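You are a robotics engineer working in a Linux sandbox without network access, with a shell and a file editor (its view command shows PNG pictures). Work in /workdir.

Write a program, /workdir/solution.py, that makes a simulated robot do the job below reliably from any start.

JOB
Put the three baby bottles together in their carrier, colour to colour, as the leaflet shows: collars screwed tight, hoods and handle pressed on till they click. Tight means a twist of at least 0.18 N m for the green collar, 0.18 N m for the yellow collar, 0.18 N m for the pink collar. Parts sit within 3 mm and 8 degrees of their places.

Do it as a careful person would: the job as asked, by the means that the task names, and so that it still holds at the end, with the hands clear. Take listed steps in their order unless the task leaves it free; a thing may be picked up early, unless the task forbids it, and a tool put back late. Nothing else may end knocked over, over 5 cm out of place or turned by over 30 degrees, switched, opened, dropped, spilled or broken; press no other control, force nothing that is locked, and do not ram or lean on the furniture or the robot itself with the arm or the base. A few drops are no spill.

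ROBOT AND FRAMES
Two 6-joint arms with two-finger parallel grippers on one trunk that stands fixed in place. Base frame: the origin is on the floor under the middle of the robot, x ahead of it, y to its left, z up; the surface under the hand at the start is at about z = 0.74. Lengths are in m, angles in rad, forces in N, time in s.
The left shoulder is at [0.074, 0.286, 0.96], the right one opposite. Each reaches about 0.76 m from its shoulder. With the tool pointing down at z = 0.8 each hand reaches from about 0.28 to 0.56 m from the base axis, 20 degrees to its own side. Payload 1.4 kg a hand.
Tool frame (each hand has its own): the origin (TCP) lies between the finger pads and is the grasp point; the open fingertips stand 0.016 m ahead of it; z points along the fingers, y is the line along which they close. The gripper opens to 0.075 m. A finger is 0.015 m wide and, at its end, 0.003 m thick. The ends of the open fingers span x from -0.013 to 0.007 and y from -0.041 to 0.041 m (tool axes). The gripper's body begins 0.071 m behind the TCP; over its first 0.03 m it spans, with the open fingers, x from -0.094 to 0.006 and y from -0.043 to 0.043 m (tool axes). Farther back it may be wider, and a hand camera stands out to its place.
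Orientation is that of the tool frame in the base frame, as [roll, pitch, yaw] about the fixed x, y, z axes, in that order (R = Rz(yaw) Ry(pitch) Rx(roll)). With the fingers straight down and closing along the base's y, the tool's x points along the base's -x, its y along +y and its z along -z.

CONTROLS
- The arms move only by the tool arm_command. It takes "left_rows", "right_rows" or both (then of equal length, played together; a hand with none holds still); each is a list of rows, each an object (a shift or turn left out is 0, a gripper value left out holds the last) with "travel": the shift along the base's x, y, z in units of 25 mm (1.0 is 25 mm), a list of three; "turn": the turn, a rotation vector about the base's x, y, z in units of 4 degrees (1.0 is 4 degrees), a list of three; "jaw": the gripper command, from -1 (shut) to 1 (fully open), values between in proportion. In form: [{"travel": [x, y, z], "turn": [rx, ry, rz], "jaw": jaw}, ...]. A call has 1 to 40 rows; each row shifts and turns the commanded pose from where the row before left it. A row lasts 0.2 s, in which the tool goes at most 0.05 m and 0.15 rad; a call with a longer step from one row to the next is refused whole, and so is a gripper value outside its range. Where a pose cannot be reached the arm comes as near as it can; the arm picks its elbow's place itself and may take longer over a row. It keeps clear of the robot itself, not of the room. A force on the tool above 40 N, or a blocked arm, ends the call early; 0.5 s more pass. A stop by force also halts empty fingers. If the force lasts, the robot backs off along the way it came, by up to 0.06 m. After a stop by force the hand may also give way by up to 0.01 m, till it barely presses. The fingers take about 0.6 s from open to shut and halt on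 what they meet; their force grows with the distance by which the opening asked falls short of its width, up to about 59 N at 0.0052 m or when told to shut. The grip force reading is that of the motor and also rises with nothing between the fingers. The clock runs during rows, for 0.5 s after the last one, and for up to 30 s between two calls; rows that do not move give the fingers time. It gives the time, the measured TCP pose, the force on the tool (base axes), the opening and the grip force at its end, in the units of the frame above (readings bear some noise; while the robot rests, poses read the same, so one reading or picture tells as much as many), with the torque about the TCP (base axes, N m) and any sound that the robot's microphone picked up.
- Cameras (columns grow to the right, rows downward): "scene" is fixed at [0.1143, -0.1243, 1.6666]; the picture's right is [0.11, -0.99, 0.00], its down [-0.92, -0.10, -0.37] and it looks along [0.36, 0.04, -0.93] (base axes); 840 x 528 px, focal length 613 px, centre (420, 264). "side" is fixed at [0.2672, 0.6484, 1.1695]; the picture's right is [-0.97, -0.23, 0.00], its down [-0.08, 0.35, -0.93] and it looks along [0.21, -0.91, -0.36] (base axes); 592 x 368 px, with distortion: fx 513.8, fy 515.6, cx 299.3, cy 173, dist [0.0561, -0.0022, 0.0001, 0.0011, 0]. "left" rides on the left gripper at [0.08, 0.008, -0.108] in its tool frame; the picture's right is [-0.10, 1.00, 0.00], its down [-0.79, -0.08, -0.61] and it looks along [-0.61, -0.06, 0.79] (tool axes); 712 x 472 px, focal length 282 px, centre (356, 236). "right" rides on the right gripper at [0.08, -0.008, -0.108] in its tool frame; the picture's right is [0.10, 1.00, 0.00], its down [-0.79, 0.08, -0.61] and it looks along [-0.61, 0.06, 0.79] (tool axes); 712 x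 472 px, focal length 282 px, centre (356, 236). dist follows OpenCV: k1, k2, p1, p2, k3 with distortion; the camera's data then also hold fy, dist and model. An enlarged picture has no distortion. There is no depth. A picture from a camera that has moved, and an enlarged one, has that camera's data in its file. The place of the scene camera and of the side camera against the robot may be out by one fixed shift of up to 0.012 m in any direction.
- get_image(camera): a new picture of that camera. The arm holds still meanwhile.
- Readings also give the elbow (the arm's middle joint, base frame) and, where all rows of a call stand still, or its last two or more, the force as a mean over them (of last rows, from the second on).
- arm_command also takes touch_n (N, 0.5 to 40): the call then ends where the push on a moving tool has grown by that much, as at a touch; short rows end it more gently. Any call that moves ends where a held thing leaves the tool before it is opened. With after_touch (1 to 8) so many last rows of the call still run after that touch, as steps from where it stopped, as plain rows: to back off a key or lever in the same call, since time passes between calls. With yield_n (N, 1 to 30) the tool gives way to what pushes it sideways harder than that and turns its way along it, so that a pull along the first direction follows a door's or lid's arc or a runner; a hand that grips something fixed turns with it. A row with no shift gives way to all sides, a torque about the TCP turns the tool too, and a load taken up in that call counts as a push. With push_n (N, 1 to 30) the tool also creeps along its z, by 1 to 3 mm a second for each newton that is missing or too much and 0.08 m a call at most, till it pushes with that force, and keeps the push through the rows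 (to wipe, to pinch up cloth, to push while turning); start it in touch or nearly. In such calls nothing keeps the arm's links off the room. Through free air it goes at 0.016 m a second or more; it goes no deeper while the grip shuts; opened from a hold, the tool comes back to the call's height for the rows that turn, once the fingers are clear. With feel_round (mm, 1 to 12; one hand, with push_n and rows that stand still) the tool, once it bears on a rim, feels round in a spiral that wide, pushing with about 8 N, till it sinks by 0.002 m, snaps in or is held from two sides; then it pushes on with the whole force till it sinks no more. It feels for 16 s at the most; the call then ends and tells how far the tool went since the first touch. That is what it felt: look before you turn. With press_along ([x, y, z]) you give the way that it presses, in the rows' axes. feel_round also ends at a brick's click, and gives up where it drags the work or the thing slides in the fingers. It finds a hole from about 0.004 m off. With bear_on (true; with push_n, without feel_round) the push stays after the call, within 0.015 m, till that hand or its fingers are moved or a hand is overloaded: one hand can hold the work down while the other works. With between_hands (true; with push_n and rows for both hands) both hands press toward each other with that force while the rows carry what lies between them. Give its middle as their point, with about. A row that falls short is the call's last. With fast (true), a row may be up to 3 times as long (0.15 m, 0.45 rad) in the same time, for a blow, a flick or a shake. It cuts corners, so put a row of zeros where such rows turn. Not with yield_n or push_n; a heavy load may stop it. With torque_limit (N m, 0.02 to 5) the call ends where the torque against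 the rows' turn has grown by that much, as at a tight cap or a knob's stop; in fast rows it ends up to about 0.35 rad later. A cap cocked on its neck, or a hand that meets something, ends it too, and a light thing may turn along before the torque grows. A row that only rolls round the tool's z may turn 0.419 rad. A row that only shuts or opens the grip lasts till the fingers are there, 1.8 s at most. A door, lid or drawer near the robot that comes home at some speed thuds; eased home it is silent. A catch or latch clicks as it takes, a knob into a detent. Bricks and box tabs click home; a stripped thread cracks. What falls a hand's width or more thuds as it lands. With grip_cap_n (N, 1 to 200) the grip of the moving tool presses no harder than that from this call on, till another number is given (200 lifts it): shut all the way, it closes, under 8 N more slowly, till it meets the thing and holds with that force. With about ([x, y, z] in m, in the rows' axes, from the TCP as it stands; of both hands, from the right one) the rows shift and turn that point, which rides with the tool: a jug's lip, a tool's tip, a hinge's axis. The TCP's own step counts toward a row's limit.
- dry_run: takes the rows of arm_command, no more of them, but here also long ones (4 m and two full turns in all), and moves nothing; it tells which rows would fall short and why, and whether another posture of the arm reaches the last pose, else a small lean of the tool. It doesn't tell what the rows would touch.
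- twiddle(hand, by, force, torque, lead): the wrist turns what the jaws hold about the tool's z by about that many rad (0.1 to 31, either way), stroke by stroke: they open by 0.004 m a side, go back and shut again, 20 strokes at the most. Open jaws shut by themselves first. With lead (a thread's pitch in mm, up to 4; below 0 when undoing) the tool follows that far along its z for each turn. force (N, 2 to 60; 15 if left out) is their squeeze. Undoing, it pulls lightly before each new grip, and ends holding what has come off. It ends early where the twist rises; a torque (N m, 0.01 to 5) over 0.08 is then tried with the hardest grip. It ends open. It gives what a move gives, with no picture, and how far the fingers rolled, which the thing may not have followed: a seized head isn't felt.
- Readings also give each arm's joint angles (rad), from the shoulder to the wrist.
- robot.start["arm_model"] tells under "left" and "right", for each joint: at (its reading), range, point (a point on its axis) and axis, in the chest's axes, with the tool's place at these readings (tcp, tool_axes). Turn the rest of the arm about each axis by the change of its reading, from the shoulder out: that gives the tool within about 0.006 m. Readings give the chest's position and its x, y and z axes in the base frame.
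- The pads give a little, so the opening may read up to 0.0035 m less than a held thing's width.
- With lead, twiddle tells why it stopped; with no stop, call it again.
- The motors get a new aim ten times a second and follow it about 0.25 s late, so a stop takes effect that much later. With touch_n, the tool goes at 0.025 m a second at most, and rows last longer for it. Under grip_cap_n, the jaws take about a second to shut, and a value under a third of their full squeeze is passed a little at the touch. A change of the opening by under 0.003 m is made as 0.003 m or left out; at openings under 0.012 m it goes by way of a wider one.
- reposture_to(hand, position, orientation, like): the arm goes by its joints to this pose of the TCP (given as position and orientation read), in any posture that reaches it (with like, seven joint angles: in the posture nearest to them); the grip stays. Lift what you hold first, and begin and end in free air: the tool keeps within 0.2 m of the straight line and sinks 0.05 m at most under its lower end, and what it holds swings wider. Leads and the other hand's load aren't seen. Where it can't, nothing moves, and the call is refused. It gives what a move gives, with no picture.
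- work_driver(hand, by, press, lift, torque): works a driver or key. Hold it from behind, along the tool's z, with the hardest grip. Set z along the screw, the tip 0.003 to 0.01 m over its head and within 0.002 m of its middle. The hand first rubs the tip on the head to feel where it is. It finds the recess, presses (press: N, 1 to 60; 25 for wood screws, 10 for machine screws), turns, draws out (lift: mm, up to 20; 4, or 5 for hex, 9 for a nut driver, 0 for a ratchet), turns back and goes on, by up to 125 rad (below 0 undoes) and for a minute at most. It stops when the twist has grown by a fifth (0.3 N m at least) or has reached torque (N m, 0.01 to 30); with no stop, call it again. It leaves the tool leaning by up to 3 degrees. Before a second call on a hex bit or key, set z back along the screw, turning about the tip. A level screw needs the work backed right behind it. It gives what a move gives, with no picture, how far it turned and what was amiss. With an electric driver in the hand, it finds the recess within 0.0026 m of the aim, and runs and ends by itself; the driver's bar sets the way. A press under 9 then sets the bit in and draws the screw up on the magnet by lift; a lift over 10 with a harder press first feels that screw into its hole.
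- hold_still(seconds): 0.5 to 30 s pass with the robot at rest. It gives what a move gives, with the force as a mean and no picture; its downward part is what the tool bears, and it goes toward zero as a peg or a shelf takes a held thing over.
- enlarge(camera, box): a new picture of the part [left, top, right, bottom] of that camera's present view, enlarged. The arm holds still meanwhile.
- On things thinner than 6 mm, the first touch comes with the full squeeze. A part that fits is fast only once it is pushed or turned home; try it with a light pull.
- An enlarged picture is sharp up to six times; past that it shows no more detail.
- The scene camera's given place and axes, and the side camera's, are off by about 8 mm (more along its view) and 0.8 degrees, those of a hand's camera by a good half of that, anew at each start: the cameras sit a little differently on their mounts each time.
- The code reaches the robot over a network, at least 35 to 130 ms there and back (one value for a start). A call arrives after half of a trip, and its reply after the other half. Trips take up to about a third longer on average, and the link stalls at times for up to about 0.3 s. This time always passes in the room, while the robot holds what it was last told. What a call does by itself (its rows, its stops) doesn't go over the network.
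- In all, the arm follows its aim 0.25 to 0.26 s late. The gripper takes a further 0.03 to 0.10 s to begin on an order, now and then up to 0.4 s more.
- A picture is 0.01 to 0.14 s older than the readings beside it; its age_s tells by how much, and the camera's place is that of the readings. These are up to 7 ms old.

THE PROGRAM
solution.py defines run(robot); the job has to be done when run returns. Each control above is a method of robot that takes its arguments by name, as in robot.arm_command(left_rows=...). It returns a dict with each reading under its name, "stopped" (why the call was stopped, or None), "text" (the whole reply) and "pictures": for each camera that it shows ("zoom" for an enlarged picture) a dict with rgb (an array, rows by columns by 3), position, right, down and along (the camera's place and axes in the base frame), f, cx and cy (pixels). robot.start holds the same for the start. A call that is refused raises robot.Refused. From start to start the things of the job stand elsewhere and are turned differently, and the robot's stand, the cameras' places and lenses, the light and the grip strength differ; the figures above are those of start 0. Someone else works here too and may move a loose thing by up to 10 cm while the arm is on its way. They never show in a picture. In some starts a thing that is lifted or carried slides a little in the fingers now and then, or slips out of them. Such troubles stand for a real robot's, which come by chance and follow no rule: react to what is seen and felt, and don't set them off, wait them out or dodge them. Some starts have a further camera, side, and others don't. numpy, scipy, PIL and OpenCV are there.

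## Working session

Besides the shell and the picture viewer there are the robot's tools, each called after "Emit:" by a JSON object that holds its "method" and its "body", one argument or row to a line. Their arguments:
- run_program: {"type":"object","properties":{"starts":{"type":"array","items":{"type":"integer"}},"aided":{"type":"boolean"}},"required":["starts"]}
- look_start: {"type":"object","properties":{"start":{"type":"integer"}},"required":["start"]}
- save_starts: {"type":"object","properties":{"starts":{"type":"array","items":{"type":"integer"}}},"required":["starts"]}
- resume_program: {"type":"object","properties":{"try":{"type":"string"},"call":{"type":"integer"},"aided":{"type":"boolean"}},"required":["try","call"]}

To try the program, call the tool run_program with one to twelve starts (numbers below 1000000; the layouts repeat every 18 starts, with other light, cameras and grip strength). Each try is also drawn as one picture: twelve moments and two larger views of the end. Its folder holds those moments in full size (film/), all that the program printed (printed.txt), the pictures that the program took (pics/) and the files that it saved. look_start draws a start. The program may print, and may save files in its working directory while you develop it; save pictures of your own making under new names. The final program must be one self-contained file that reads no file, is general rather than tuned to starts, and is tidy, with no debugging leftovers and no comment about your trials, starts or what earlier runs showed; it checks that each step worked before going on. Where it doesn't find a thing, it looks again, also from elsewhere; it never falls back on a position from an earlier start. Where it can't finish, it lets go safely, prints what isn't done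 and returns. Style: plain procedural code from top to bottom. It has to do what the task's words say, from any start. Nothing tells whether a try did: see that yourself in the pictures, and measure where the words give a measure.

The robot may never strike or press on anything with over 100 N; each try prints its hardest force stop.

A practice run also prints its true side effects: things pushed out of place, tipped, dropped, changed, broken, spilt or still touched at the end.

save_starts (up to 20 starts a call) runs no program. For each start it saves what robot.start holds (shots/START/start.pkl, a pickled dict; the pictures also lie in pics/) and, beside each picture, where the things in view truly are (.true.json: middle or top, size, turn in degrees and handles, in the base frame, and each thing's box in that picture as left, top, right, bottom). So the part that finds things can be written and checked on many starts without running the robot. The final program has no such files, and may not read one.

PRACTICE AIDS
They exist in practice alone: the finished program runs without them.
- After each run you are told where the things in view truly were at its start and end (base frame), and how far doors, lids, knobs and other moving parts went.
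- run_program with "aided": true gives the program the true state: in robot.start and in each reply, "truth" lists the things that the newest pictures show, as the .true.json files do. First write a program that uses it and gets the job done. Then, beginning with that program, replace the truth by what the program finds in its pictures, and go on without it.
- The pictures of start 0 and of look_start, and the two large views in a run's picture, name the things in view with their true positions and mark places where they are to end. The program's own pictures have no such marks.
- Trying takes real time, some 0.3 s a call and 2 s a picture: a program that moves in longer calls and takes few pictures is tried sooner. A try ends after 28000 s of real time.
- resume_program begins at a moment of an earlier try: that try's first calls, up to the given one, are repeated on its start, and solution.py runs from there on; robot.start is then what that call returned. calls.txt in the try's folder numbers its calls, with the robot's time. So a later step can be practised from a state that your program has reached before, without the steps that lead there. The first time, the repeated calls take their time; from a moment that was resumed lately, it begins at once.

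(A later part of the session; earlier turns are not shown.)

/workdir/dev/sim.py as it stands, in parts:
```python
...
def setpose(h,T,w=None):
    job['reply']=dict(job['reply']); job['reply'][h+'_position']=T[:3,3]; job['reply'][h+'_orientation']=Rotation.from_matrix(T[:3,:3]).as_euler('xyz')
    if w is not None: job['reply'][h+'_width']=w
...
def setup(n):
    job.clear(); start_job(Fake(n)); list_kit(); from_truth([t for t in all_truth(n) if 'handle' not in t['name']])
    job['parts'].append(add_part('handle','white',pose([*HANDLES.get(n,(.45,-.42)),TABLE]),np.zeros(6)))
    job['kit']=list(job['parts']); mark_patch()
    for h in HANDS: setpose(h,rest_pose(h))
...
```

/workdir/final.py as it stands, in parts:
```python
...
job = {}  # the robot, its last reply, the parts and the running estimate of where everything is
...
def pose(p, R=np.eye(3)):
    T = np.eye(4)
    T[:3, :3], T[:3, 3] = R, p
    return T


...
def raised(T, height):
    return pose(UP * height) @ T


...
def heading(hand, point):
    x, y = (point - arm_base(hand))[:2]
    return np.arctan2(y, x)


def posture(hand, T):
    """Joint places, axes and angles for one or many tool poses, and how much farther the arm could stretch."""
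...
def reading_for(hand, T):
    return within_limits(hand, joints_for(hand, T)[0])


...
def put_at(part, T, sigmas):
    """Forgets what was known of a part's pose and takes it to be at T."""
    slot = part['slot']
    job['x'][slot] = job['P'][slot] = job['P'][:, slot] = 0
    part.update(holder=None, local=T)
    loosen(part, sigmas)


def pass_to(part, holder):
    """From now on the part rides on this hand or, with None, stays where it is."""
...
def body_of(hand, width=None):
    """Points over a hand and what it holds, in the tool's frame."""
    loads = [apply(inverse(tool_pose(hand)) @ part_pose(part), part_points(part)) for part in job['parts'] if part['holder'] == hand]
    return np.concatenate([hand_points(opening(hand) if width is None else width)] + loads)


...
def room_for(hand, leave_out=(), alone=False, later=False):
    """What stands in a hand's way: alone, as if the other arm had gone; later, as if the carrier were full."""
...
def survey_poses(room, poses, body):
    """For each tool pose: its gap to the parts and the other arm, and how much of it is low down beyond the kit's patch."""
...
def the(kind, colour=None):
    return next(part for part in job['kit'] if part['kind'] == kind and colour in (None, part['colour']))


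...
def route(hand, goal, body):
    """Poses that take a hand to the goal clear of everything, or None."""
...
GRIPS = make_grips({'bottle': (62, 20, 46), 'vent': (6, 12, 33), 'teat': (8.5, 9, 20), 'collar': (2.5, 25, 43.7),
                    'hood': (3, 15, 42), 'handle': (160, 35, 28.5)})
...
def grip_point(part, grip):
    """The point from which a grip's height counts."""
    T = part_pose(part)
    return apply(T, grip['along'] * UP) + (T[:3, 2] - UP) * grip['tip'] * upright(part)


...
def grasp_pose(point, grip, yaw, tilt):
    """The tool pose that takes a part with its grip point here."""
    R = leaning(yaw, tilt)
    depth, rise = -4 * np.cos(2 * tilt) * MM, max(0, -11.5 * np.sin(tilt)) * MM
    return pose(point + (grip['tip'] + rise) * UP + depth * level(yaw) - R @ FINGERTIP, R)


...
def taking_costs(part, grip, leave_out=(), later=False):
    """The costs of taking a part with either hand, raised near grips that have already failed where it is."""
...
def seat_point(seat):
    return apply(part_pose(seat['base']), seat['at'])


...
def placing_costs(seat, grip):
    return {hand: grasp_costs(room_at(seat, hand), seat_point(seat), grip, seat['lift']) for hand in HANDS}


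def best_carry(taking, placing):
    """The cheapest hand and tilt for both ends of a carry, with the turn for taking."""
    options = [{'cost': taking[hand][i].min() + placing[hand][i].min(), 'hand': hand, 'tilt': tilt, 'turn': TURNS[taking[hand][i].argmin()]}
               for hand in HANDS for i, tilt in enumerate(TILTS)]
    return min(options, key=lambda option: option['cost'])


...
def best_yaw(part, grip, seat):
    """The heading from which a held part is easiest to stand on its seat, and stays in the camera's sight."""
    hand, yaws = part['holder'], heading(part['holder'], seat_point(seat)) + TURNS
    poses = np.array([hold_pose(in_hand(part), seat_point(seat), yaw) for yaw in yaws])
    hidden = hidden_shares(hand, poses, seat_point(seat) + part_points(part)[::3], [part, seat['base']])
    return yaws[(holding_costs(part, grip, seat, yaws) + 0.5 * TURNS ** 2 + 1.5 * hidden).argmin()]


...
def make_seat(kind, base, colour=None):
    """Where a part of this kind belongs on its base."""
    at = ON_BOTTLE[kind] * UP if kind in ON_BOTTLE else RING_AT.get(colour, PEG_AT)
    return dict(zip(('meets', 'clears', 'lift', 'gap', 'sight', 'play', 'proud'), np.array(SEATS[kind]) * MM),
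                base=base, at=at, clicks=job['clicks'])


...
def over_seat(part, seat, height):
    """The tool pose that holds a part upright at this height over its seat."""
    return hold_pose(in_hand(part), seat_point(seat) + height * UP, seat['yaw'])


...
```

View /workdir/view/a.png

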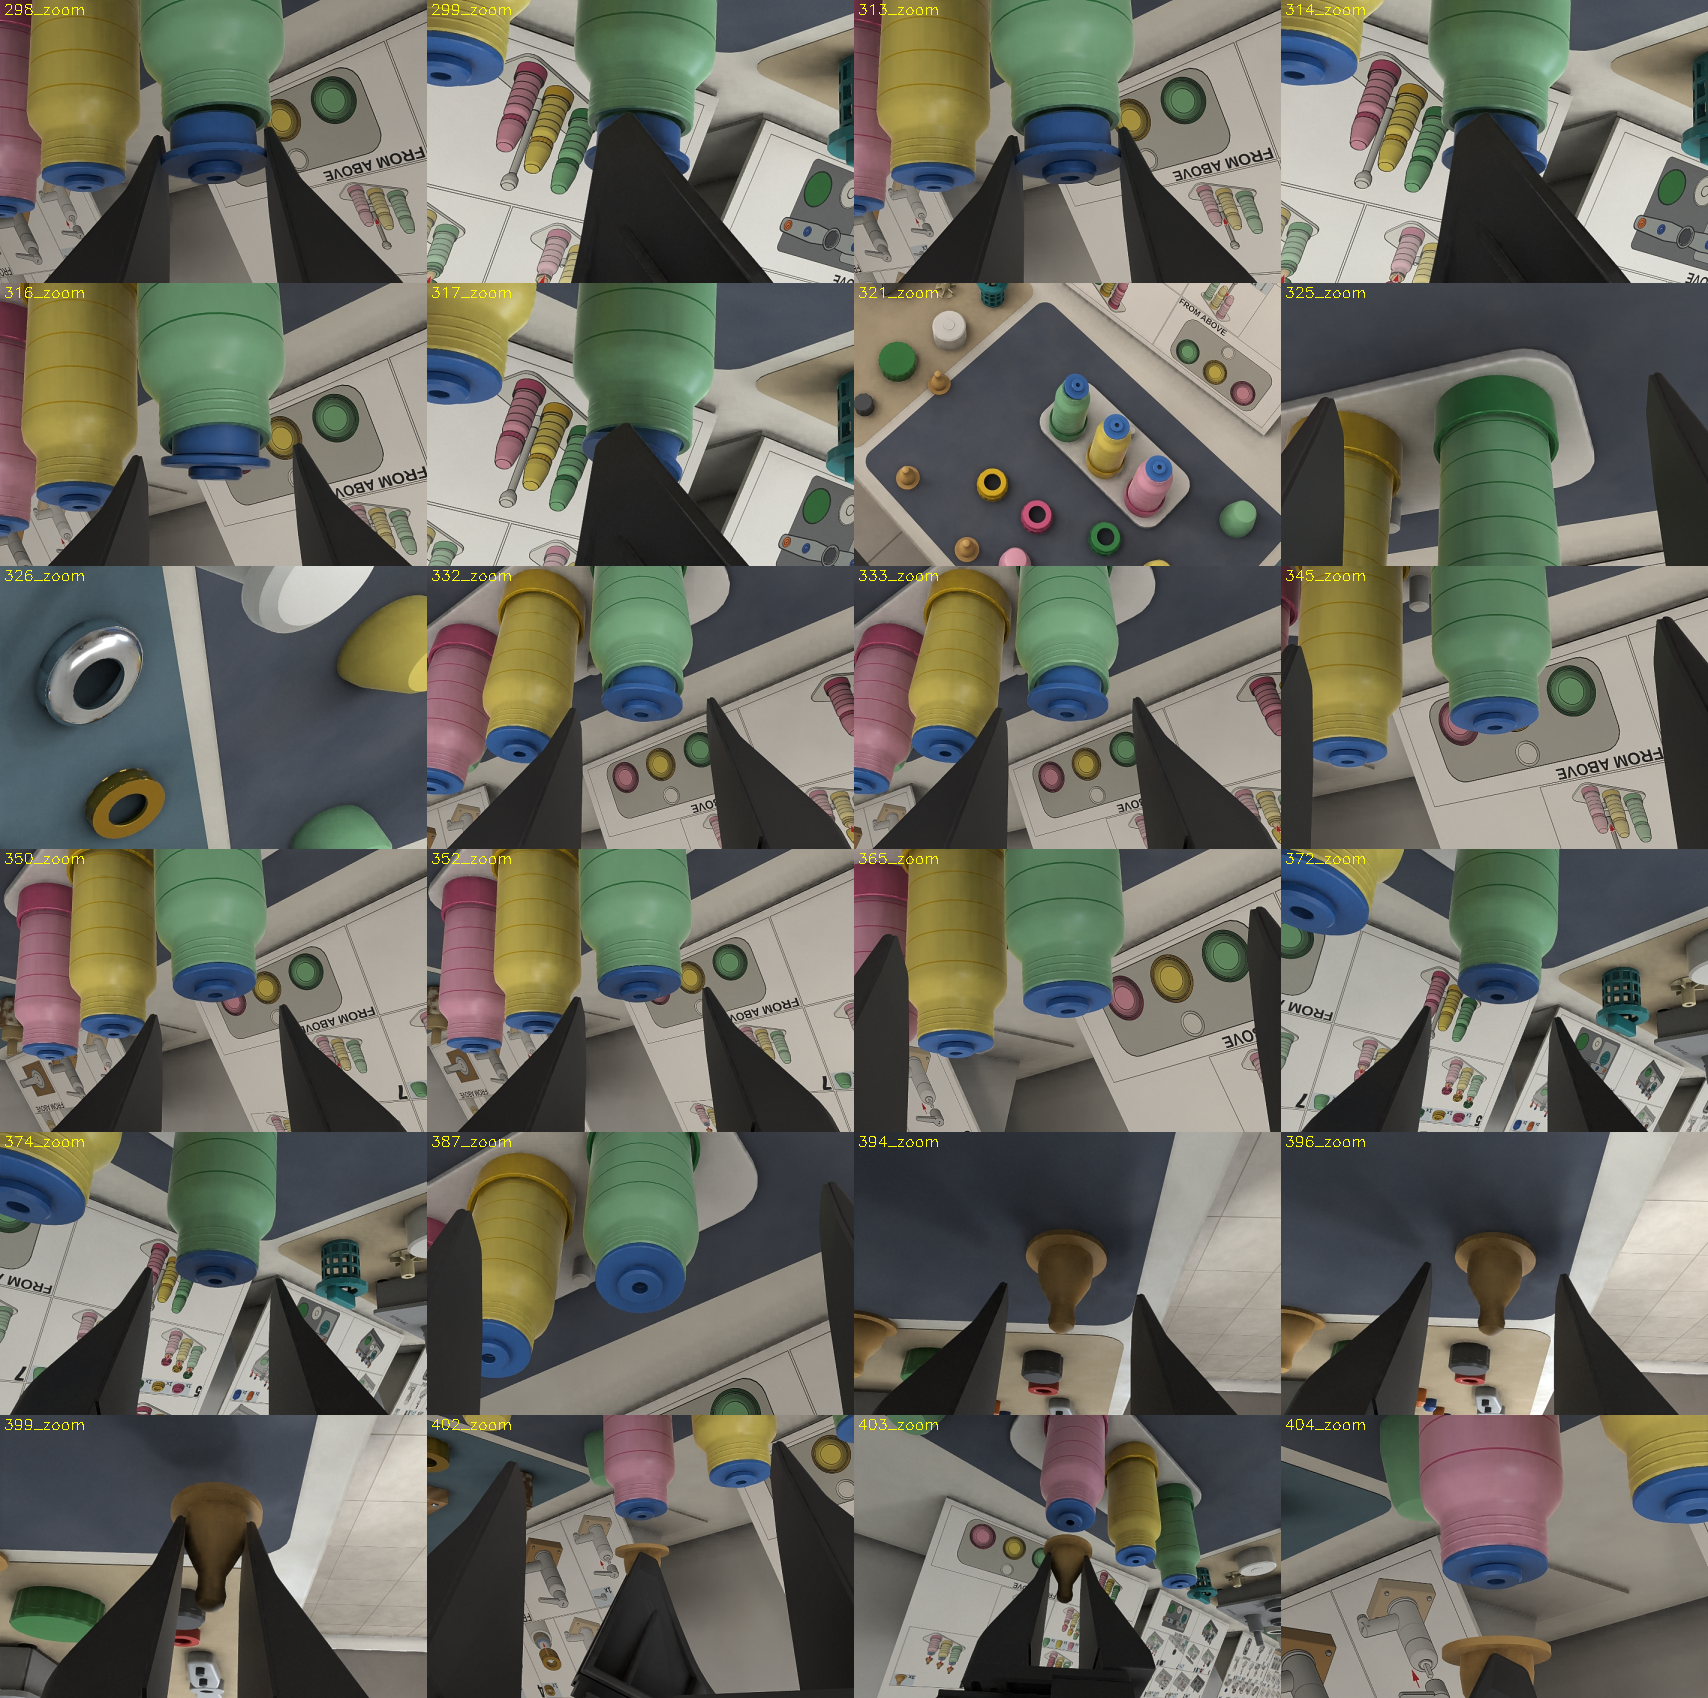

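```bash
cd /workdir && for n in 283_zoom 289_zoom 290_zoom 293_right 298_zoom 299_zoom 078_zoom 085_zoom; do echo $n; cat runs/060_start3609/pics/$n.json | cut -c1-170; echo; done; grep -h "MOVED white carrier" runs/04[0-9]_*/log.txt runs/05*/log.txt | cut -c1-140; ls -d runs/*start{9,27,45,63,81,99,117} 2>/dev/null | tail -12; sed -n 1,60p dev/sim.py
```

```text
283_zoom
{"position": [0.5955, -0.186, 0.8465], "right": [-0.6684, 0.7433, 0.0268], "down": [0.0444, 0.004, 0.999], "along": [0.7425, 0.669, -0.0357], "f": 364.2, "cx": 346.5, "cy

289_zoom
{"position": [0.4704, 0.3512, 0.9974], "right": [0.9715, 0.2153, 0.0995], "down": [0.039, -0.5591, 0.8282], "along": [0.234, -0.8006, -0.5516], "f": 1059.8, "cx": 375.6, 

290_zoom
{"position": [0.4228, 0.0302, 0.8414], "right": [0.0416, 0.9956, -0.0847], "down": [0.1002, 0.0802, 0.9917], "along": [0.9941, -0.0497, -0.0964], "f": 372.8, "cx": 336.1,

293_right
{"position": [0.4229, 0.0302, 0.8414], "right": [0.0416, 0.9956, -0.0846], "down": [0.1, 0.0801, 0.9917], "along": [0.9941, -0.0498, -0.0962], "f": 281.6, "cx": 356.0, "c

298_zoom
{"position": [0.594, 0.3084, 1.0575], "right": [0.8165, -0.4412, 0.3723], "down": [-0.5745, -0.5557, 0.6011], "along": [-0.0583, -0.7047, -0.7071], "f": 1033.6, "cx": 345

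299_zoom
{"position": [0.4308, 0.0523, 0.8403], "right": [0.2152, 0.9705, -0.1084], "down": [0.0333, 0.1037, 0.994], "along": [0.976, -0.2175, -0.0099], "f": 363.9, "cx": 335.1, "

078_zoom
{"position": [0.5846, 0.0876, 0.7772], "right": [0.6213, 0.7753, 0.114], "down": [-0.0793, -0.0826, 0.9934], "along": [0.7795, -0.6262, 0.0102], "f": 565.6, "cx": 367.2, 

085_zoom
{"position": [0.5806, 0.0912, 0.7843], "right": [0.6234, 0.775, 0.1041], "down": [-0.0427, -0.099, 0.9942], "along": [0.7807, -0.6242, -0.0286], "f": 586.5, "cx": 370.1, 

111s c99 t117 MOVED white carrier [ 0.539 -0.101  0.74 ] [ 0.53  -0.103  0.74 ] [v21 scene ]
168s c145 t178 MOVED white carrier [ 0.529 -0.103  0.74 ] [ 0.517 -0.106  0.74 ] [v35 scene ]
229s c191 t238 MOVED white carrier [ 0.515 -0.106  0.74 ] [ 0.506 -0.108  0.74 ] [v51 scene ]
89s c74 t91 MOVED white carrier [ 0.485 -0.005  0.74 ] [ 0.475 -0.     0.74 ] [v20 scene ]
175s c144 t182 MOVED white carrier [ 0.476 -0.     0.74 ] [0.463 0.005 0.74 ] [v41 scene ]
89s c81 t95 MOVED white carrier [ 0.576 -0.038  0.74 ] [ 0.568 -0.041  0.74 ] [v19 scene ]
160s c135 t172 MOVED white carrier [ 0.566 -0.039  0.74 ] [ 0.559 -0.042  0.74 ] [v35 scene ]
240s c199 t260 MOVED white carrier [ 0.558 -0.042  0.74 ] [ 0.547 -0.036  0.74 ] [v53 scene ]
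2054s c929 t1429 MOVED white carrier [0.578 0.058 0.74 ] [0.602 0.07  0.74 ] [v320 scene bo0.19/170 bo0.12/158]
runs/040_start45
runs/042_start45
runs/043_start45
runs/044_start45
runs/045_start45
runs/049_start63
runs/051_start63
runs/052_start63
runs/052_start81
runs/054_start99
from lay import *
HANDLES={0:(.58,-.24),1:(.67,-.37),2:(.59,-.15),3:(.68,-.18),4:(.37,-.17),5:(.47,-.08),6:(.37,-.35),7:(.36,-.2),9:(.52,-.31),10:(.41,-.22),12:(.28,-.16),13:(.62,-.27),14:(.527,-.202),15:(.32,-.36),16:(.43,-.31)}
class Fake:
    Refused=KeyError
    def __init__(s,n): s.start=pickle.load(open(f'/workdir/shots/{n}/start.pkl','rb'))
    def get_image(s,camera): return s.start
def setpose(h,T,w=None):
    job['reply']=dict(job['reply']); job['reply'][h+'_position']=T[:3,3]; job['reply'][h+'_orientation']=Rotation.from_matrix(T[:3,:3]).as_euler('xyz')
    if w is not None: job['reply'][h+'_width']=w
def all_truth(n):
    import glob
    L=layout(n)
    for m in range(500,520):
        if m%18==n: L+=layout(m)
    for f in glob.glob('/workdir/runs/03[34]_start*/survey.pkl'):
        if int(f.split('start')[1].split('/')[0])%18==n: L+=pickle.load(open(f,'rb'))[1]
    out=[]
    for t in L:
        if not any(t['name']==u['name'] and np.hypot(*np.subtract(t['centre'],u['centre'])[:2])<.01 for u in out): out.append(t)
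    return out
def setup(n):
    job.clear(); start_job(Fake(n)); list_kit(); from_truth([t for t in all_truth(n) if 'handle' not in t['name']])
    job['parts'].append(add_part('handle','white',pose([*HANDLES.get(n,(.45,-.42)),TABLE]),np.zeros(6)))
    job['kit']=list(job['parts']); mark_patch()
    for h in HANDS: setpose(h,rest_pose(h))
import i_steps as S
def fake():
    def take(p,g,c): p['c']=c; p['g']=g; return True
    def deliver(p,g,seat):
        c=p['c']; out.append(f"{p['kind'][:2]}:{c['hand'][0]}{c['tilt']/DEG:.0f}/{c['cost']:.1f}")
        if p['kind'] in('bottle','handle'): put_at(p,pose(seat_point(seat)),np.zeros(6)); p['loose']=False
        else: join(p,seat['base'],seat['at'])
    def set_down(p,g,spots):
        c=p['c']; h=c['hand']; pt=grip_point(p,g); local=inverse(grasp_pose(pt,g,heading(h,pt)+c['turn'],c['tilt']))@part_pose(p)
        cost,T,spot=best_set_down(h,p,local,spots)
        out.append(f"SHIFT({p['name']} {pt[:2].round(2)} {h[0]}{c['tilt']/DEG:.0f} tip{g['tip']*1e3:.0f} c{c['cost']:.1f} ->{spot[:2].round(2)} lean{np.degrees(np.arccos(min(1,(T@local)[2,2]))):.0f})"); put_at(p,pose(spot),np.zeros(6))
    def tighten(b):
        c=split(b); s=longest_stroke(c,b); join(c,b,UP*.1015); job['tight'].add(b['colour']); out.append(f"tw{s['span']/DEG:.0f}" if np.isfinite(s['cost']) else 'NOSTROKE')
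    def sweep(p):
        b=best_sweep(p); out.append(f"SWEEP({p['name']} {b})")
        if b: P=sweep_poses(p,*b[1]); put_at(p,pose((P[-1]-P[1])[:3,3])@part_pose(p),np.zeros(6)); out.append(str(part_pose(p)[:3,3])+'   ')
        return b is not None
    S.sweep=sweep; S.twist_on=tighten
    S.take,S.deliver,S.set_down,S.tighten=take,deliver,set_down,tighten
out=[]
if __name__=='__main__':
  fake()
  for n in (map(int,sys.argv[1:]) if sys.argv[1:] else range(18)):
    setup(n); out.clear(); t0=time.time()
    try:
        for _ in range(30):
            if not S.advance(): break
    except Exception as e: out.append(repr(e))
    print(f"L{n}",' '.join(o for o in out if not(o[2]==':' and float(o.split('/')[1])<4) and o!='tw90'),'%.0fs'%(time.time()-t0),flush=True)
```

```bash
cd /workdir && grep -n "def reach_round" -A 40 src/h_hands.py; grep -n "def look_closely" -A 22 src/i_steps.py; grep -n "def drop_on" -A 12 src/h_hands.py; grep -n "def take_reply" -A 16 src/d_motion.py; grep -n "def truth_parts" -A 22 dev/tools.py; cat src/x_drop.py
```

```text
62:def reach_round(part, grip, carry):
63-    """Brings the open fingers round a part. False if that has to be planned anew."""
64-    hand, above = carry['hand'], headroom(part, grip)
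65-
66-    def goal(height):
67-        point, turns = grip_point(part, grip), turns_for(hand, part)
68-        return raised(grasp_pose(point, grip, heading(hand, point) + turns[abs(turns - carry['turn']).argmin()], carry['tilt']), height)
69-
70-    rest(OTHER[hand])
71-    if not travel(hand, goal(above + 0.013), grip['open']):
72-        balk(part, carry)
73-        return False
74-    if review(*look([hand])):
75-        return False
76-    if not shows(part) and not look_at([part], [hand], middle_of(part), sight_of(part)):
77-        watch(OTHER[hand], [part], middle_of(part))
78-        if not look_at([part], [OTHER[hand]], middle_of(part), sight_of(part)):
79-            part['guesses'] = [part_pose(part)]
80-            forget(part)
81-            return False
82-    middle = grip_point(part, grip) + grip['tip'] * UP
83-    if not move(hand, [goal(above), goal(0.006)], 0.01) and look_at([part], [hand], middle, 0.06):
84-        for _ in range(2):
85-            come_onto(hand, goal(0))
86-            job['miss'] = (goal(0) - tool_pose(hand))[:3, 3] * 1e3  # DEV
87-            look_at([part], [hand], middle, 0.06)
88-            dev('at', part['name'], hand, 'tilt %.0f turn %.0f' % (carry['tilt'] / DEG, carry['turn'] / DEG), 'miss', job['miss'], (goal(0) - tool_pose(hand))[:3, 3] * 1e3, '%.2f' % part['fit'])  # DEV
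89-            if distance_to(hand, goal(0)) < 0.0035:
90-                return True
91-    balk(part, carry)
92-    lift(hand, above)
93-    return False
94-
95-
96-def see_held(part, cameras):
97-    """Finds how a part sits in the fingers, however it may have slid. False if it isn't there."""
98-    for slide in (0.001, 0.004, 0.01):
99-        loosen(part, [slide] * 3 + [20 * slide] * 2 + [0], pivot_of(part))
100-        between_fingers(part)
101-        if look_at([part], cameras, middle_of(part), sight_of(part)):
102-            return True
38:def look_closely(part, fallen):
39-    """Checks from near by that a part which was just found is one, and which way up it is."""
40-    middle = middle_of(part)
41-    for hand in nearest_hands(middle):
42-        rest(OTHER[hand])
43-        if watch(hand, [part], middle):
44-            look([hand])
45-            view = close_up(hand, middle_of(part), 0.02 + sight_of(part))
46-            job['parts'].remove(part)
47-            if not any(np.linalg.norm(middle_of(part, T) - middle) < 0.03 and try_place(view, part, T, True) for T in part['guesses']):
48-                find(view, [part], fallen=fallen, area=middle[:2] + np.array([[-0.05], [0.05]]))
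49-            dev('closely', part['name'], part in job['parts'], part_pose(part)[:3, 3], part_pose(part)[:3, 2], view=view, truth=part)  # DEV
50-            if part not in job['parts']:
51-                job['mistaken'].append((part['name'], middle))
52-            elif part_pose(part)[2, 2] > 0.995 and abs(part_pose(part)[2, 3] - TABLE) < 0.004:
53-                stands_at(part, TABLE)
54-            return
55-
56-
57-def search(fallen):
58-    """Looks for whatever is missing, from one place after another."""
59-    for camera, place in 2 * ([('scene', None)] + [(hand, place) for place in OVERVIEWS for hand in HANDS]):
60-        wanted = missing()
287:def drop_on(part, grip, seat):
288-    """Lets a light part fall the last bit onto its seat. True if it then sits there."""
289-    if not line_up(part, grip, seat, 0.00055):
290-        return False
291-    let_go(part['holder'], part, grip)
292-    return sits(part, seat)
293-
294-
295-def lower_into(part, grip, seat, height):
296-    """Lowers a held part into or onto its seat, to this height above it. True if it got there."""
297-    hand = part['holder']
298-    for _ in range(4):
299-        if not line_up(part, grip, seat, 0.0009):
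18:def take_reply(reply):
19-    """Keeps the estimate and the commanded poses in step with what a call has done."""
20-    before = {hand: posture(hand, read_pose(hand))['angles'] for hand in HANDS}
21-    job['reply'] = listen(reply)
22-    for hand in HANDS:
23-        joints_moved(hand, posture(hand, read_pose(hand))['angles'] - before[hand])
24-    if reply['stopped'] or 'heard' in reply or 'short' in reply['text']: dev('REPLY', reply['stopped'], reply.get('heard'), [l[:150] for l in reply['text'].splitlines() if 'short' in l])  # DEV
25-    if reply['stopped']:
26-        job['aim'] = {hand: read_pose(hand) for hand in HANDS}
27-        job['bearing'] = {hand: np.zeros(6) for hand in HANDS}
28-    return reply['stopped']
29-
30-
31-def rows_through(hand, aims):
32-    """Rows that take the command through these poses, in the whole steps that the arm counts in."""
33-    rows = []
34-    for aim in aims:
4:def truth_parts(truth):
5-    out=[]
6-    for t in truth:
7-        w=t['name'].split(); kind={'insert':'vent'}.get(w[-1],w[-1])
8-        if kind not in SHAPES and kind!='carrier': continue
9-        c={'vent':'blue','teat':'amber','carrier':'white'}.get(kind,w[0])
10-        out.append((kind,c,pose([t['centre'][0],t['centre'][1],t['foot_top_z'][0]],rot(UP*t['yaw']*DEG) if kind=='carrier' else np.eye(3)),t))
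11-    return out
12-def from_truth(truth,s=0.001):
13-    for kind,c,T,t in truth_parts(truth):
14-        job['parts'].append(add_part(kind,c,T,[s,s,.0002,.001,.001,.01 if kind=='carrier' else 0]))
15-def draw(view,name,parts=None,scale=1):
16-    im=np.ascontiguousarray(np.clip(view['rgb'][:,:,::-1]*255,0,255).astype(np.uint8))
17-    if scale!=1: im=cv2.resize(im,None,fx=scale,fy=scale,interpolation=cv2.INTER_CUBIC)
18-    fr=all_frames(); view['T']=camera_frame(view['camera'],fr)[0]; pcs=solids(fr)
19-    for p in parts or job['parts']:
20-        T=part_frame(p,fr)[0]; u=None
21-        for c,e in visible_edges(view,p,fr,pcs):
22-            U=project(view,apply(T,e['points']))[0]
23-            for u in U: cv2.circle(im,tuple(int(t) for t in((u+.5)*scale-.5)*8),7,(0,0,255) if p['fit']>.5 else (255,255,0),-1,cv2.LINE_AA,3)
24-        if u is not None: cv2.putText(im,f"{p['fit']:.2f}",tuple(int(t) for t in U.mean(0)*scale),0,.45,(255,255,255),1,cv2.LINE_AA)
25-    job['n']=job.get('n',0)+1
26-    cv2.putText(im,f"{job['n']} {name}",(4,14),0,.5,(255,0,255),1,cv2.LINE_AA)
"""dev bench: opens the jaws on the way, once for each listed kind"""
from i_steps import *
import h_hands, i_steps
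SETS=[['bottle','teat','hood'],['vent','collar','slack'],['handle','tight','vent'],['teat','slack','bottle'],['collar','hood','tight'],['vent','teat','handle']]
plain_move=h_hands.move
def kind_of(part):
    if len(part['pieces'])>1: return 'tight' if part['colour'] in job['tight'] else 'slack'
    return part['kind']
def dropping_move(hand,goals,step=0.03,push=None,**o):
    held=[p for p in job['parts'] if p['holder']==hand]
    if step==0.045 and held and kind_of(held[0]) in job.get('drops',{}):
        k=kind_of(held[0]); job['drops'][k][0]-=1
        if job['drops'][k][0]<0:
            n=max(1,int(len(goals)*job['drops'].pop(k)[1])); plain_move(hand,goals[:n],step,**o)
            dev('DROP',k,held[0]['name'],part_pose(held[0])[:3,3],checkpoint='drop')
            command(hand,[job['aim'][hand]],jaw_for(min(opening(hand)+0.012,0.075))); command(hand,[job['aim'][hand]],-1)
            return 'dropped'
    return plain_move(hand,goals,step,push,**o)
def run(robot):
    h_hands.move=dropping_move
    rng=np.random.default_rng(int(abs(robot.start['left_position'][0])*1e4+abs(robot.start['right_position'][1])*1e5))
    import os
    f='/tmp/dropcount'; n=int(open(f).read()) if os.path.exists(f) else 0; open(f,'w').write(str(n+1))
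    job['drops']={k:[0 if k=='handle' else int(rng.integers(3)),rng.uniform(.15,.85)] for k in SETS[n%len(SETS)]}
    print(job['drops'])
    i_steps.run(robot)
```

```bash
cd /workdir && grep -H "SHIFT blue vent" runs/04[5-9]_*/log.txt runs/05*/log.txt | cut -c1-220 | sed 's/runs.//; s/.log.txt//'; grep -H "FORGET blue vent" runs/04[7-9]_*/log.txt runs/05*/log.txt | cut -c1-140 | awk '$0 ~ /0\.[89][0-9]*\]/'; grep -n "SHIFT" src/i_steps.py
```

```text
049_start54:506s c221 t328 SHIFT blue vent [ 0.639 -0.204  0.74 ] [ 0.001 -0.     1.   ] cost=inf None <shift c221>
049_start56:56s c32 t29 SHIFT blue vent [0.722 0.002 0.74 ] [ 0. -0.  1.] cost=inf None <shift c32>
049_start56:89s c33 t51 SHIFT blue vent [0.722 0.002 0.74 ] [ 0. -0.  1.] cost=inf None <shift c33>
049_start56:108s c33 t51 SHIFT blue vent [0.722 0.002 0.74 ] [ 0. -0.  1.] cost=inf None <shift c33>
049_start63:665s c269 t396 SHIFT blue vent [0.694 0.013 0.74 ] [0.003 0.    1.   ] cost=23.12 hand=left tilt=0.84 turn=-0.35 0.0138 <shift c269>
049_start63:677s c275 t407 SHIFT blue vent [0.698 0.01  0.738] [ 0.01  -0.002  1.   ] cost=inf None <shift c275>
049_start63:690s c276 t417 SHIFT blue vent [0.698 0.01  0.738] [ 0.01  -0.002  1.   ] cost=inf None <shift c276>
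049_start63:756s c301 t471 SHIFT blue vent [0.694 0.013 0.74 ] [0. 0. 1.] cost=22.37 hand=left tilt=0.89 turn=-0.35 0.0138 <shift c301>
051_start54:289s c193 t313 SHIFT blue vent [ 0.639 -0.204  0.74 ] [ 0.001 -0.     1.   ] cost=inf None <shift c193>
051_start56:49s c32 t32 SHIFT blue vent [0.723 0.002 0.74 ] [-0. -0.  1.] cost=inf None <shift c32>
051_start56:133s c53 t93 SHIFT blue vent [ 0.724 -0.001  0.74 ] [-0.    -0.001  1.   ] cost=inf None <shift c53>
051_start56:218s c78 t170 SHIFT blue vent [ 0.724 -0.001  0.74 ] [-0.    -0.001  1.   ] cost=inf None <shift c78>
051_start56:532s c284 t518 SHIFT blue vent [ 0.694 -0.074  0.74 ] [ 0. -0.  1.] cost=inf None <shift c284>
051_start63:330s c217 t327 SHIFT blue vent [0.694 0.013 0.74 ] [0.002 0.    1.   ] cost=19.54 hand=left tilt=0.89 turn=-0.35 0.0138 <shift c217>
051_start63:344s c228 t350 SHIFT blue vent [0.694 0.013 0.74 ] [0.002 0.    1.   ] cost=24.69 hand=left tilt=0.89 turn=-0.35 0.0138 <shift c228>
051_start63:362s c244 t371 SHIFT blue vent [0.694 0.013 0.74 ] [ 0. -0.  1.] cost=inf None <shift c244>
051_start63:398s c265 t408 SHIFT blue vent [0.693 0.013 0.74 ] [0. 0. 1.] cost=27.77 hand=left tilt=0.89 turn=-0.35 0.0138 <shift c265>
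051_start63:417s c276 t438 SHIFT blue vent [0.693 0.012 0.74 ] [ 0. -0.  1.] cost=32.81 hand=left tilt=0.89 turn=-0.35 0.0138 <shift c276>
051_start63:435s c292 t458 SHIFT blue vent [0.693 0.012 0.74 ] [0. 0. 1.] cost=37.87 hand=left tilt=0.89 turn=-0.35 0.0138 <shift c292>
051_start63:465s c312 t500 SHIFT blue vent [0.694 0.013 0.74 ] [0. 0. 1.] cost=43.16 hand=left tilt=0.89 turn=-0.35 0.0138 <shift c312>
051_start63:479s c322 t522 SHIFT blue vent [0.694 0.013 0.74 ] [-0.  0.  1.] cost=48.20 hand=left tilt=0.89 turn=-0.35 0.0138 <shift c322>
051_start63:493s c332 t541 SHIFT blue vent [0.694 0.012 0.74 ] [0. 0. 1.] cost=53.27 hand=left tilt=0.89 turn=-0.35 0.0138 <shift c332>
051_start63:505s c342 t560 SHIFT blue vent [0.694 0.012 0.74 ] [ 0. -0.  1.] cost=58.32 hand=left tilt=0.89 turn=-0.35 0.0138 <shift c342>
051_start63:518s c352 t580 SHIFT blue vent [0.694 0.012 0.74 ] [ 0. -0.  1.] cost=63.35 hand=left tilt=0.89 turn=-0.35 0.0138 <shift c352>
051_start63:540s c368 t602 SHIFT blue vent [0.692 0.011 0.74 ] [ 0. -0.  1.] cost=67.72 hand=left tilt=0.89 turn=-0.35 0.0138 <shift c368>
051_start63:556s c378 t626 SHIFT blue vent [0.692 0.011 0.74 ] [ 0. -0.  1.] cost=72.76 hand=left tilt=0.89 turn=-0.35 0.0138 <shift c378>
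051_start63:575s c394 t647 SHIFT blue vent [0.692 0.01  0.74 ] [ 0. -0.  1.] cost=77.65 hand=left tilt=0.89 turn=-0.35 0.0138 <shift c394>
051_start63:603s c414 t681 SHIFT blue vent [0.694 0.011 0.74 ] [0. 0. 1.] cost=83.43 hand=left tilt=0.89 turn=-0.35 0.0138 <shift c414>
051_start63:620s c425 t704 SHIFT blue vent [0.695 0.01  0.74 ] [0. 0. 1.] cost=inf None <shift c425>
051_start63:640s c426 t722 SHIFT blue vent [0.695 0.01  0.74 ] [0. 0. 1.] cost=inf None <shift c426>
051_start63:650s c426 t722 SHIFT blue vent [0.695 0.01  0.74 ] [0. 0. 1.] cost=inf None <shift c426>
052_start63:146s c53 t75 SHIFT blue vent [0.693 0.012 0.74 ] [0. 0. 1.] cost=15.07 hand=left tilt=0.84 turn=-0.17 0.0060 <shift c53>
052_start63:352s c130 t201 SHIFT blue vent [0.694 0.014 0.74 ] [0.01  0.001 1.   ] cost=19.58 hand=left tilt=0.84 turn=-0.17 0.0060 <shift c130>
052_start63:394s c132 t219 SHIFT blue vent [0.694 0.014 0.74 ] [0.01  0.001 1.   ] cost=24.58 hand=left tilt=0.84 turn=-0.17 0.0060 <shift c132>
052_start68:583s c223 t348 SHIFT blue vent [0.217 0.058 0.74 ] [-0.  0.  1.] cost=17.77 hand=right tilt=0.26 turn=0.35 0.0060 <shift c223>
052_start68:594s c223 t348 SHIFT blue vent [0.217 0.058 0.74 ] [-0.  0.  1.] cost=19.66 hand=left tilt=0.79 turn=-0.70 0.0060 <shift c223>
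052_start68:613s c223 t348 SHIFT blue vent [0.217 0.058 0.74 ] [-0.  0.  1.] cost=22.22 hand=left tilt=0.26 turn=-0.52 0.0060 <shift c223>
052_start68:632s c223 t348 SHIFT blue vent [0.217 0.058 0.74 ] [-0.  0.  1.] cost=22.72 hand=right tilt=0.31 turn=0.35 0.0060 <shift c223>
052_start68:646s c223 t348 SHIFT blue vent [0.217 0.058 0.74 ] [-0.  0.  1.] cost=24.83 hand=right tilt=0.79 turn=0.52 0.0060 <shift c223>
052_start68:662s c223 t348 SHIFT blue vent [0.217 0.058 0.74 ] [-0.  0.  1.] cost=25.54 hand=left tilt=0.84 turn=-0.70 0.0060 <shift c223>
052_start68:762s c245 t410 SHIFT blue vent [0.217 0.058 0.74 ] [-0.  0.  1.] cost=24.65 hand=right tilt=0.84 turn=1.22 0.0060 <shift c245>
052_start74:682s c176 t381 SHIFT blue vent [ 0.691 -0.068  0.74 ] [ 0.001 -0.     1.   ] cost=13.62 hand=right tilt=0.84 turn=0.17 0.0060 <shift c176>
052_start81:144s c47 t78 SHIFT blue vent [0.692 0.007 0.74 ] [ 0. -0.  1.] cost=15.03 hand=left tilt=0.84 turn=-0.17 0.0060 <shift c47>
053_start613:226s c155 t245 SHIFT blue vent [ 0.346 -0.263  0.753] [ 0.515  0.853 -0.086] cost=15.82 hand=right tilt=-0.31 turn=0.90 -0.0130 <shift c155>
054_start92:364s c125 t269 SHIFT blue vent [ 0.69  -0.064  0.74 ] [0.001 0.001 1.   ] cost=15.58 hand=right tilt=0.84 turn=0.17 0.0060 <shift c125>
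054_start99:95s c55 t71 SHIFT blue vent [0.69 0.01 0.74] [0. 0. 1.] cost=15.07 hand=left tilt=0.84 turn=-0.17 0.0060 <shift c55>
runs/049_start54/log.txt:1420s c753 t1194 FORGET blue vent [ 0.519 -0.091  0.848]
runs/053_start604/log.txt:328s c261 t375 FORGET blue vent [ 0.402 -0.004  0.887]
runs/053_start613/log.txt:192s c141 t224 FORGET blue vent [ 0.354 -0.251  0.859]
runs/053_start619/log.txt:166s c123 t183 FORGET blue vent [ 0.377 -0.046  0.903]
413:    dev('SHIFT', part['name'], part_pose(part)[:3, 3], part_pose(part)[:3, 2], {k: v for k, v in carry.items() if k != 'grip'}, carry.get('grip', {}).get('tip'), checkpoint='shift')  # DEV
```

```bash
cd /workdir && SKIP='tried|home|creep|pre ' W=190 ./lg.sh 054_start99 20 330 | grep -v " look \| closely" | head -90; cat lg.sh
```

```text
27s c22 t22 [v4 right ]
27s c22 t22 travel right [ 0.246 -0.467 1.02 ] (1, (0.49953570915231443)) 13
33s c27 t26 searched scene ['white carrier'] [v5 scene ]
33s c27 t26 travel left [0.353 0.238 1. ] (1, (0.26906128877976665)) 8
38s c32 t30 searched left [] [v6 left co1.00/100 te0.92/62 co0.98/105 ve1.00/44 te0.90/67 ho0.92/87 bo1.00/244 co0.96/142 ve0.91/43 bo0.99/251 ve0.91/57 ho0.89/61 te0.91/79 ha0.97/180 ho1.00
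51s c32 t30 SHIFT amber teat [0.569 0.117 0.74 ] [0. 0. 1.] cost=10.95 hand=left tilt=0.63 turn=1.05 0.0085 <shift c32>
54s c33 t38 travel left [0.565 0.114 0.818] (10, (0.4561159132130309)) 12
56s c35 t41 [v7 left ]
58s c37 t43 [v8 left te0.94/203 ca0.99/198]
60s c39 t44 [v9 left te0.95/199 ca0.93/207]
60s c39 t44 at amber teat left tilt 36 turn 60 miss [0.549 0.02 0.515] [0.474 0.326 0.542] 0.95
63s c42 t49 [v10 left te0.92/157 ca1.00/92]
63s c42 t49 held [ 6.9 -0.1 21.7] [ 0.253 -0.159] 0.0204 0.92
63s c42 t49 set down 9.07 [0.4 0.02 0.74]
64s c42 t49 travel left [0.396 0.026 0.792] (36, (0.4528170248357827)) 19
70s c44 t54 [v11 left co0.98/52 te0.89/158 co1.00/202 te0.89/75 ho0.96/68 bo0.97/131 ve0.94/33 bo0.98/52 ho0.89/18 ho0.71/38 ca0.99/407]
77s c47 t61 FORGET amber teat [0.399 0.021 0.741]
77s c47 t61 travel left [0.246 0.467 1.02 ] (11, (0.698955249280752)) 19
82s c52 t66 searched scene [] [v12 scene ]
82s c52 t66 travel left [0.325 0.065 0.856] (5, (0.5636460399866345)) 13
86s c54 t71 [v13 left ]
95s c55 t71 SHIFT blue vent [0.69 0.01 0.74] [0. 0. 1.] cost=15.07 hand=left tilt=0.84 turn=-0.17 0.0060 <shift c55>
97s c56 t77 travel left [0.684 0.014 0.798] (3, (0.48720927050546203)) 11
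100s c58 t80 [v15 left ]
102s c60 t82 [v16 left ve0.79/217 bo0.58/149]
103s c62 t83 [v17 left ve0.73/217 bo0.88/154]
103s c62 t83 at blue vent left tilt 48 turn -10 miss [ 0.024 -0.099 1.053] [0.758 0.223 1.031] 0.73
106s c65 t86 [v18 left ve0.93/186 bo0.95/97]
106s c65 t86 held [13.8 0. 21.6] [0.071 0.1 ] 0.0320 0.93
106s c65 t86 set down 10.19 [ 0.38 -0.04 0.74]
106s c65 t86 travel left [ 0.38 -0.033 0.795] (61, (1.6399536617844153)) 17
112s c67 t91 [v19 left co0.98/147 ve0.95/187 ho0.93/129 bo0.99/237 ha0.92/196 te0.59/34]
115s c70 t98 FORGET blue vent [ 0.384 -0.042 0.749]
115s c70 t98 travel left [0.246 0.467 1.02 ] (26, (1.4470699445807678)) 25
122s c75 t104 searched scene [] [v20 scene ]
123s c75 t104 travel right [ 0.259 -0.166 0.952] (1, (0.3591032217040948)) 12
125s c77 t108 [v21 right ]
132s c78 t108 == next yellow bottle [ 0.344 -0.131] left 1.1 <bottle c78>
132s c78 t108 travel right [ 0.246 -0.467 1.02 ] (1, (0.3761836284854916)) 12
135s c80 t116 travel left [ 0.344 -0.125 0.894] (5, (0.7655487659412145)) 21
138s c82 t121 [v23 left ve0.00/5]
140s c84 t124 [v24 left ho0.96/148 bo0.90/493 ha0.96/176]
141s c86 t125 [v25 left ho0.96/139 bo0.91/372 ha0.96/169]
141s c86 t125 at yellow bottle left tilt 39 turn -30 miss [0.6 1.084 0.279] [0.957 1.054 1.102] 0.91
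145s c89 t129 [v26 left ]
145s c89 t129 held [45.7 -0.2 63.1] [ 0.6 -1.6] 0.0460 0.96
146s c89 t129 travel left [ 0.55 -0.039 0.863] (9, (0.38474590899322647)) 12
149s c90 t132 travel right [ 0.403 -0.205 0.919] (1, (0.3638031646520685)) 12
154s c93 t136 [v27 left co0.97/129 bo0.91/270 ve0.92/84 bo0.95/62 ho0.99/76 ha0.88/108 ho0.98/84 ca0.92/591]
154s c93 t136 [v28 right co0.92/150 bo0.97/202 bo0.88/111 ca0.82/870]
154s c93 t136 <over c93>
168s c100 t150 [v29 left co0.92/38 bo0.95/244 ve0.95/122 bo0.90/67 ho0.99/73 ho1.00/89 ca0.91/810]
168s c100 t150 [v30 right co0.91/137 bo0.95/272 bo1.00/109 ca0.88/1074]
168s c100 t150 off [-0.5 -0.4 2.6] 0.2 True 0.95 0.89
174s c103 t153 [v31 left co0.50/26 co1.00/15 bo0.93/121 ve0.92/123 bo0.85/53 ho1.00/46 ho1.00/63 ca0.92/862]
174s c103 t153 [v32 right co1.00/20 co0.95/170 bo0.97/143 bo1.00/83 ca0.90/1176]
174s c103 t153 lowered 1.6 [-1.3, 0.5, 1.8]
179s c106 t155 [v33 left co0.07/15 co1.00/20 bo0.95/135 ve0.95/125 bo0.74/34 ho1.00/31 ho1.00/62 ca0.92/869]
179s c106 t155 [v34 right co1.00/25 co0.96/169 bo0.96/136 bo0.98/90 ca0.91/1180]
179s c106 t155 sits yellow bottle 0.8 0.0 0.1 0.96 TRUE [0.557, -0.041] z0.747 y-51.0 t0
187s c107 t159 == next pink bottle [0.403 0.172] right 2.2 <bottle c107>
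187s c107 t159 travel left [0.246 0.467 1.02 ] (7, (0.7969203986998191)) 19
191s c109 t167 travel right [0.404 0.165 0.893] (4, (0.42747157698423377)) 12
194s c111 t171 [v35 right ]
196s c113 t173 [v36 right bo0.79/358]
202s c118 t184 [v37 right bo0.76/351]
202s c118 t184 at pink bottle right tilt 45 turn 40 miss [0.4 0. 1.3] [1.5 0.4 1.4] 0.76
206s c121 t188 [v38 right ]
206s c121 t188 held [48.5 -0.4 58.1] [1.2 1.7] 0.0458 0.91
206s c121 t188 travel right [ 0.55 -0.124 0.861] (61, (0.7114579466634011)) 15
211s c122 t192 travel left [0.395 0.038 0.919] (1, (0.5439601179955447)) 13
216s c125 t196 [v39 left co0.93/192 bo0.95/349 bo0.97/206 ve0.97/112 bo0.85/39 ho0.97/36 ho0.95/132 ca0.91/521]
216s c125 t196 [v40 right ]
216s c125 t196 <over c125>
233s c136 t213 [v41 left co0.93/217 bo0.93/422 bo0.97/262 ve0.99/158 bo0.82/11 ho1.00/39 ho1.00/131 ca0.98/517]
233s c136 t213 [v42 right co0.98/51 co0.84/56 te0.85/27 bo0.97/71 bo0.96/235 bo0.88/212 ca0.88/492]
233s c136 t213 off [-0.6 2.7 4.4] 0.1 True 0.96 0.93
238s c141 t216 [v43 left co0.93/219 bo0.92/420 bo0.97/261 ve0.94/158 bo0.90/10 ho1.00/35 ho1.00/129 ca0.98/522]
238s c141 t216 [v44 right co0.94/64 co0.90/52 te0.86/22 bo0.94/68 bo0.94/235 bo0.84/203 ca0.88/510]
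238s c141 t216 off [-0.1 0.2 2.9] 0.2 True 0.96 0.93
244s c144 t220 [v45 left co0.99/276 bo0.84/202 bo0.92/130 ve0.94/163 ho0.97/78 ca0.99/612]
244s c144 t220 [v46 right co0.96/113 co0.96/54 te1.00/23 bo0.94/47 bo0.96/110 bo0.85/168 ca0.89/511]
244s c144 t220 lowered 0.8 [0.7, 0.2, 1.9]
249s c147 t222 [v47 left co1.00/282 bo0.84/205 bo0.94/122 ve0.95/163 ho1.00/74 ca0.98/614]
249s c147 t222 [v48 right co0.90/113 co1.00/52 te0.90/21 bo0.96/45 bo0.96/158 bo0.83/151 ca0.88/513]
249s c147 t222 sits pink bottle 0.8 -0.0 0.0 0.95 TRUE [0.558, -0.118] z0.747 y19.0 t0
255s c148 t225 == next green bottle [ 0.675 -0.092] right 3.8 <bottle c148>
255s c148 t225 travel left [0.246 0.467 1.02 ] (1, (0.5667829830481671)) 13
258s c149 t232 travel right [ 0.669 -0.097 0.892] (5, (0.2348341379600023)) 6
260s c151 t234 [v49 right bo0.21/103 bo0.05/82 bo0.11/203]
#!/bin/bash
# lg.sh run [from-call] [to-call] : log without picture lines
f=$(ls -d runs/$1* | head -1)/log.txt
awk -v a=${2:-0} -v b=${3:-99999} '{c=substr($2,2)+0; if(c>=a&&c<=b)print}' $f | grep -v -E "${SKIP:-^[0-9]+s c[0-9]+ t[0-9]+ +(\[v|tried|travel)}" | sed 's/np.float64//g; s/  */ /g' | cut -c1-${W:-170}
```

```bash
cd /workdir && SKIP='tried|home|creep|pre |\[v' W=190 ./lg.sh 054_start99 148 175; cat > dev/t_carry.py <<'E'
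from sim import *
import pickle
setup(9)
for c in ('yellow','pink'):
    b=the('bottle',c); put_at(b,pose(seat_point(make_seat('bottle',the('carrier'),c))),np.zeros(6)); b['loose']=False
b=the('bottle','green'); g=GRIPS['bottle']; seat=make_seat('bottle',the('carrier'),'green')
carry=best_carry(taking_costs(b,g),placing_costs(seat,g)); print(carry)
h=carry['hand']; pt=grip_point(b,g); T=grasp_pose(pt,g,heading(h,pt)+carry['turn'],carry['tilt'])
setpose(h,reading_for(h,T),.046); pass_to(b,h); setpose(h,reading_for(h,raised(T,.03)),.046)
seat['yaw']=best_yaw(b,g,seat); goal=over_seat(b,seat,seat['clears']+.018); body=body_of(h)
way=route(h,goal,body); room=room_for(h); gap=survey_poses(room,way,body)[0]
A=posture(h,way); 
for T,gp,a,s in zip(way,gap,A['angles'],A['stretch']): print(T[:3,3].round(3),(T@job['mount'][h]['T'])[:3,3].round(3),'gap %.0f'%(gp*1e3),a.round(2),'%.0f'%(s*1e3))
E
cd dev && python3 t_carry.py
```

```text
255s c148 t225 == next green bottle [ 0.675 -0.092] right 3.8 <bottle c148>
255s c148 t225 travel left [0.246 0.467 1.02 ] (1, (0.5667829830481671)) 13
258s c149 t232 travel right [ 0.669 -0.097 0.892] (5, (0.2348341379600023)) 6
264s c152 t234 travel left [0.563 0.048 0.859] (5, (0.6709905417592772)) 16
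277s c162 t256 at green bottle right tilt 54 turn 20 miss [-0.715 -0.957 -0.225] [ 1.6 -3.8 -0.4] 0.79
280s c165 t260 at green bottle right tilt 54 turn 20 miss [-0.258 0.609 0.06 ] [0.703 0.461 0.374] 0.82
285s c168 t265 held [49.3 0.3 50.1] [2.4 0.5] 0.0456 0.92
285s c168 t265 NO ROUTE right [0.542 0.036 0.854] (5, (0.6709905417592772)) None
285s c168 t265 NOT OVER False 0.92 0.95
292s c173 t265 travel left [0.246 0.467 1.02 ] (9, (0.6701650892447246)) 18
298s c174 t272 travel right [0.542 0.036 0.854] (61, (1.841780385406319)) 24
303s c175 t278 travel left [0.505 0.252 0.919] (2, (0.4755403678922097)) 16
{'cost': np.float64(3.0288976846345026), 'hand': 'right', 'tilt': np.float64(0.8901179185171081), 'turn': np.float64(0.3490658503988659)}
[ 0.67 -0.1   0.86] [ 0.57 -0.18  0.87] gap 20 [ 0.26  1.04  0.95  0.31  0.32 -0.27] 32
[ 0.67 -0.1   0.88] [ 0.57 -0.18  0.88] gap 28 [ 0.26  1.03  0.91  0.36  0.32 -0.27] 29
[ 0.67 -0.09  0.88] [ 0.56 -0.17  0.89] gap 19 [ 0.29  1.02  0.89  0.4   0.27 -0.22] 27
[ 0.66 -0.08  0.89] [ 0.56 -0.16  0.9 ] gap 19 [ 0.31  1.02  0.87  0.43  0.21 -0.17] 25
[ 0.66 -0.06  0.9 ] [ 0.54 -0.14  0.91] gap 27 [ 0.35  1.01  0.84  0.48  0.14 -0.1 ] 23
[ 0.64 -0.04  0.91] [ 0.53 -0.11  0.93] gap 41 [ 0.4   1.    0.79  0.55  0.03 -0.  ] 20
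[ 0.63 -0.03  0.92] [ 0.51 -0.08  0.94] gap 32 [ 0.45  0.99  0.75  0.62 -0.07  0.1 ] 17
[ 0.62 -0.02  0.93] [ 0.49 -0.06  0.95] gap 26 [ 0.5   0.98  0.72  0.67 -0.15  0.17] 15
[ 0.61 -0.01  0.94] [ 0.48 -0.04  0.96] gap 21 [ 0.53  0.98  0.7   0.71 -0.22  0.23] 13
[ 0.6  -0.    0.95] [ 0.47 -0.03  0.97] gap 21 [ 0.56  0.97  0.67  0.75 -0.28  0.29] 12
[0.59 0.01 0.96] [ 0.46 -0.01  0.98] gap 25 [ 0.6   0.97  0.64  0.8  -0.36  0.36] 10
[0.57 0.02 0.98] [0.44 0.01 0.99] gap 41 [ 0.66  0.95  0.59  0.88 -0.47  0.47] 8
[0.55 0.04 1.  ] [0.41 0.04 1.01] gap 50 [ 0.73  0.94  0.53  0.97 -0.61  0.61] 5
[0.55 0.04 0.97] [0.41 0.04 0.98] gap 38 [ 0.73  0.87  0.79  0.78 -0.61  0.61] 19
[0.55 0.04 0.94] [0.41 0.04 0.95] gap 35 [ 0.73  0.86  0.92  0.67 -0.61  0.61] 30
[0.55 0.04 0.92] [0.41 0.04 0.93] gap 35 [ 0.73  0.86  1.02  0.57 -0.61  0.61] 39
[0.55 0.04 0.9 ] [0.41 0.04 0.9 ] gap 29 [ 0.73  0.87  1.09  0.49 -0.61  0.61] 45
[0.55 0.04 0.88] [0.41 0.04 0.88] gap 29 [ 0.73  0.89  1.14  0.42 -0.61  0.61] 51
[0.55 0.04 0.86] [0.41 0.04 0.87] gap 18 [ 0.73  0.91  1.16  0.38 -0.61  0.61] 54
```

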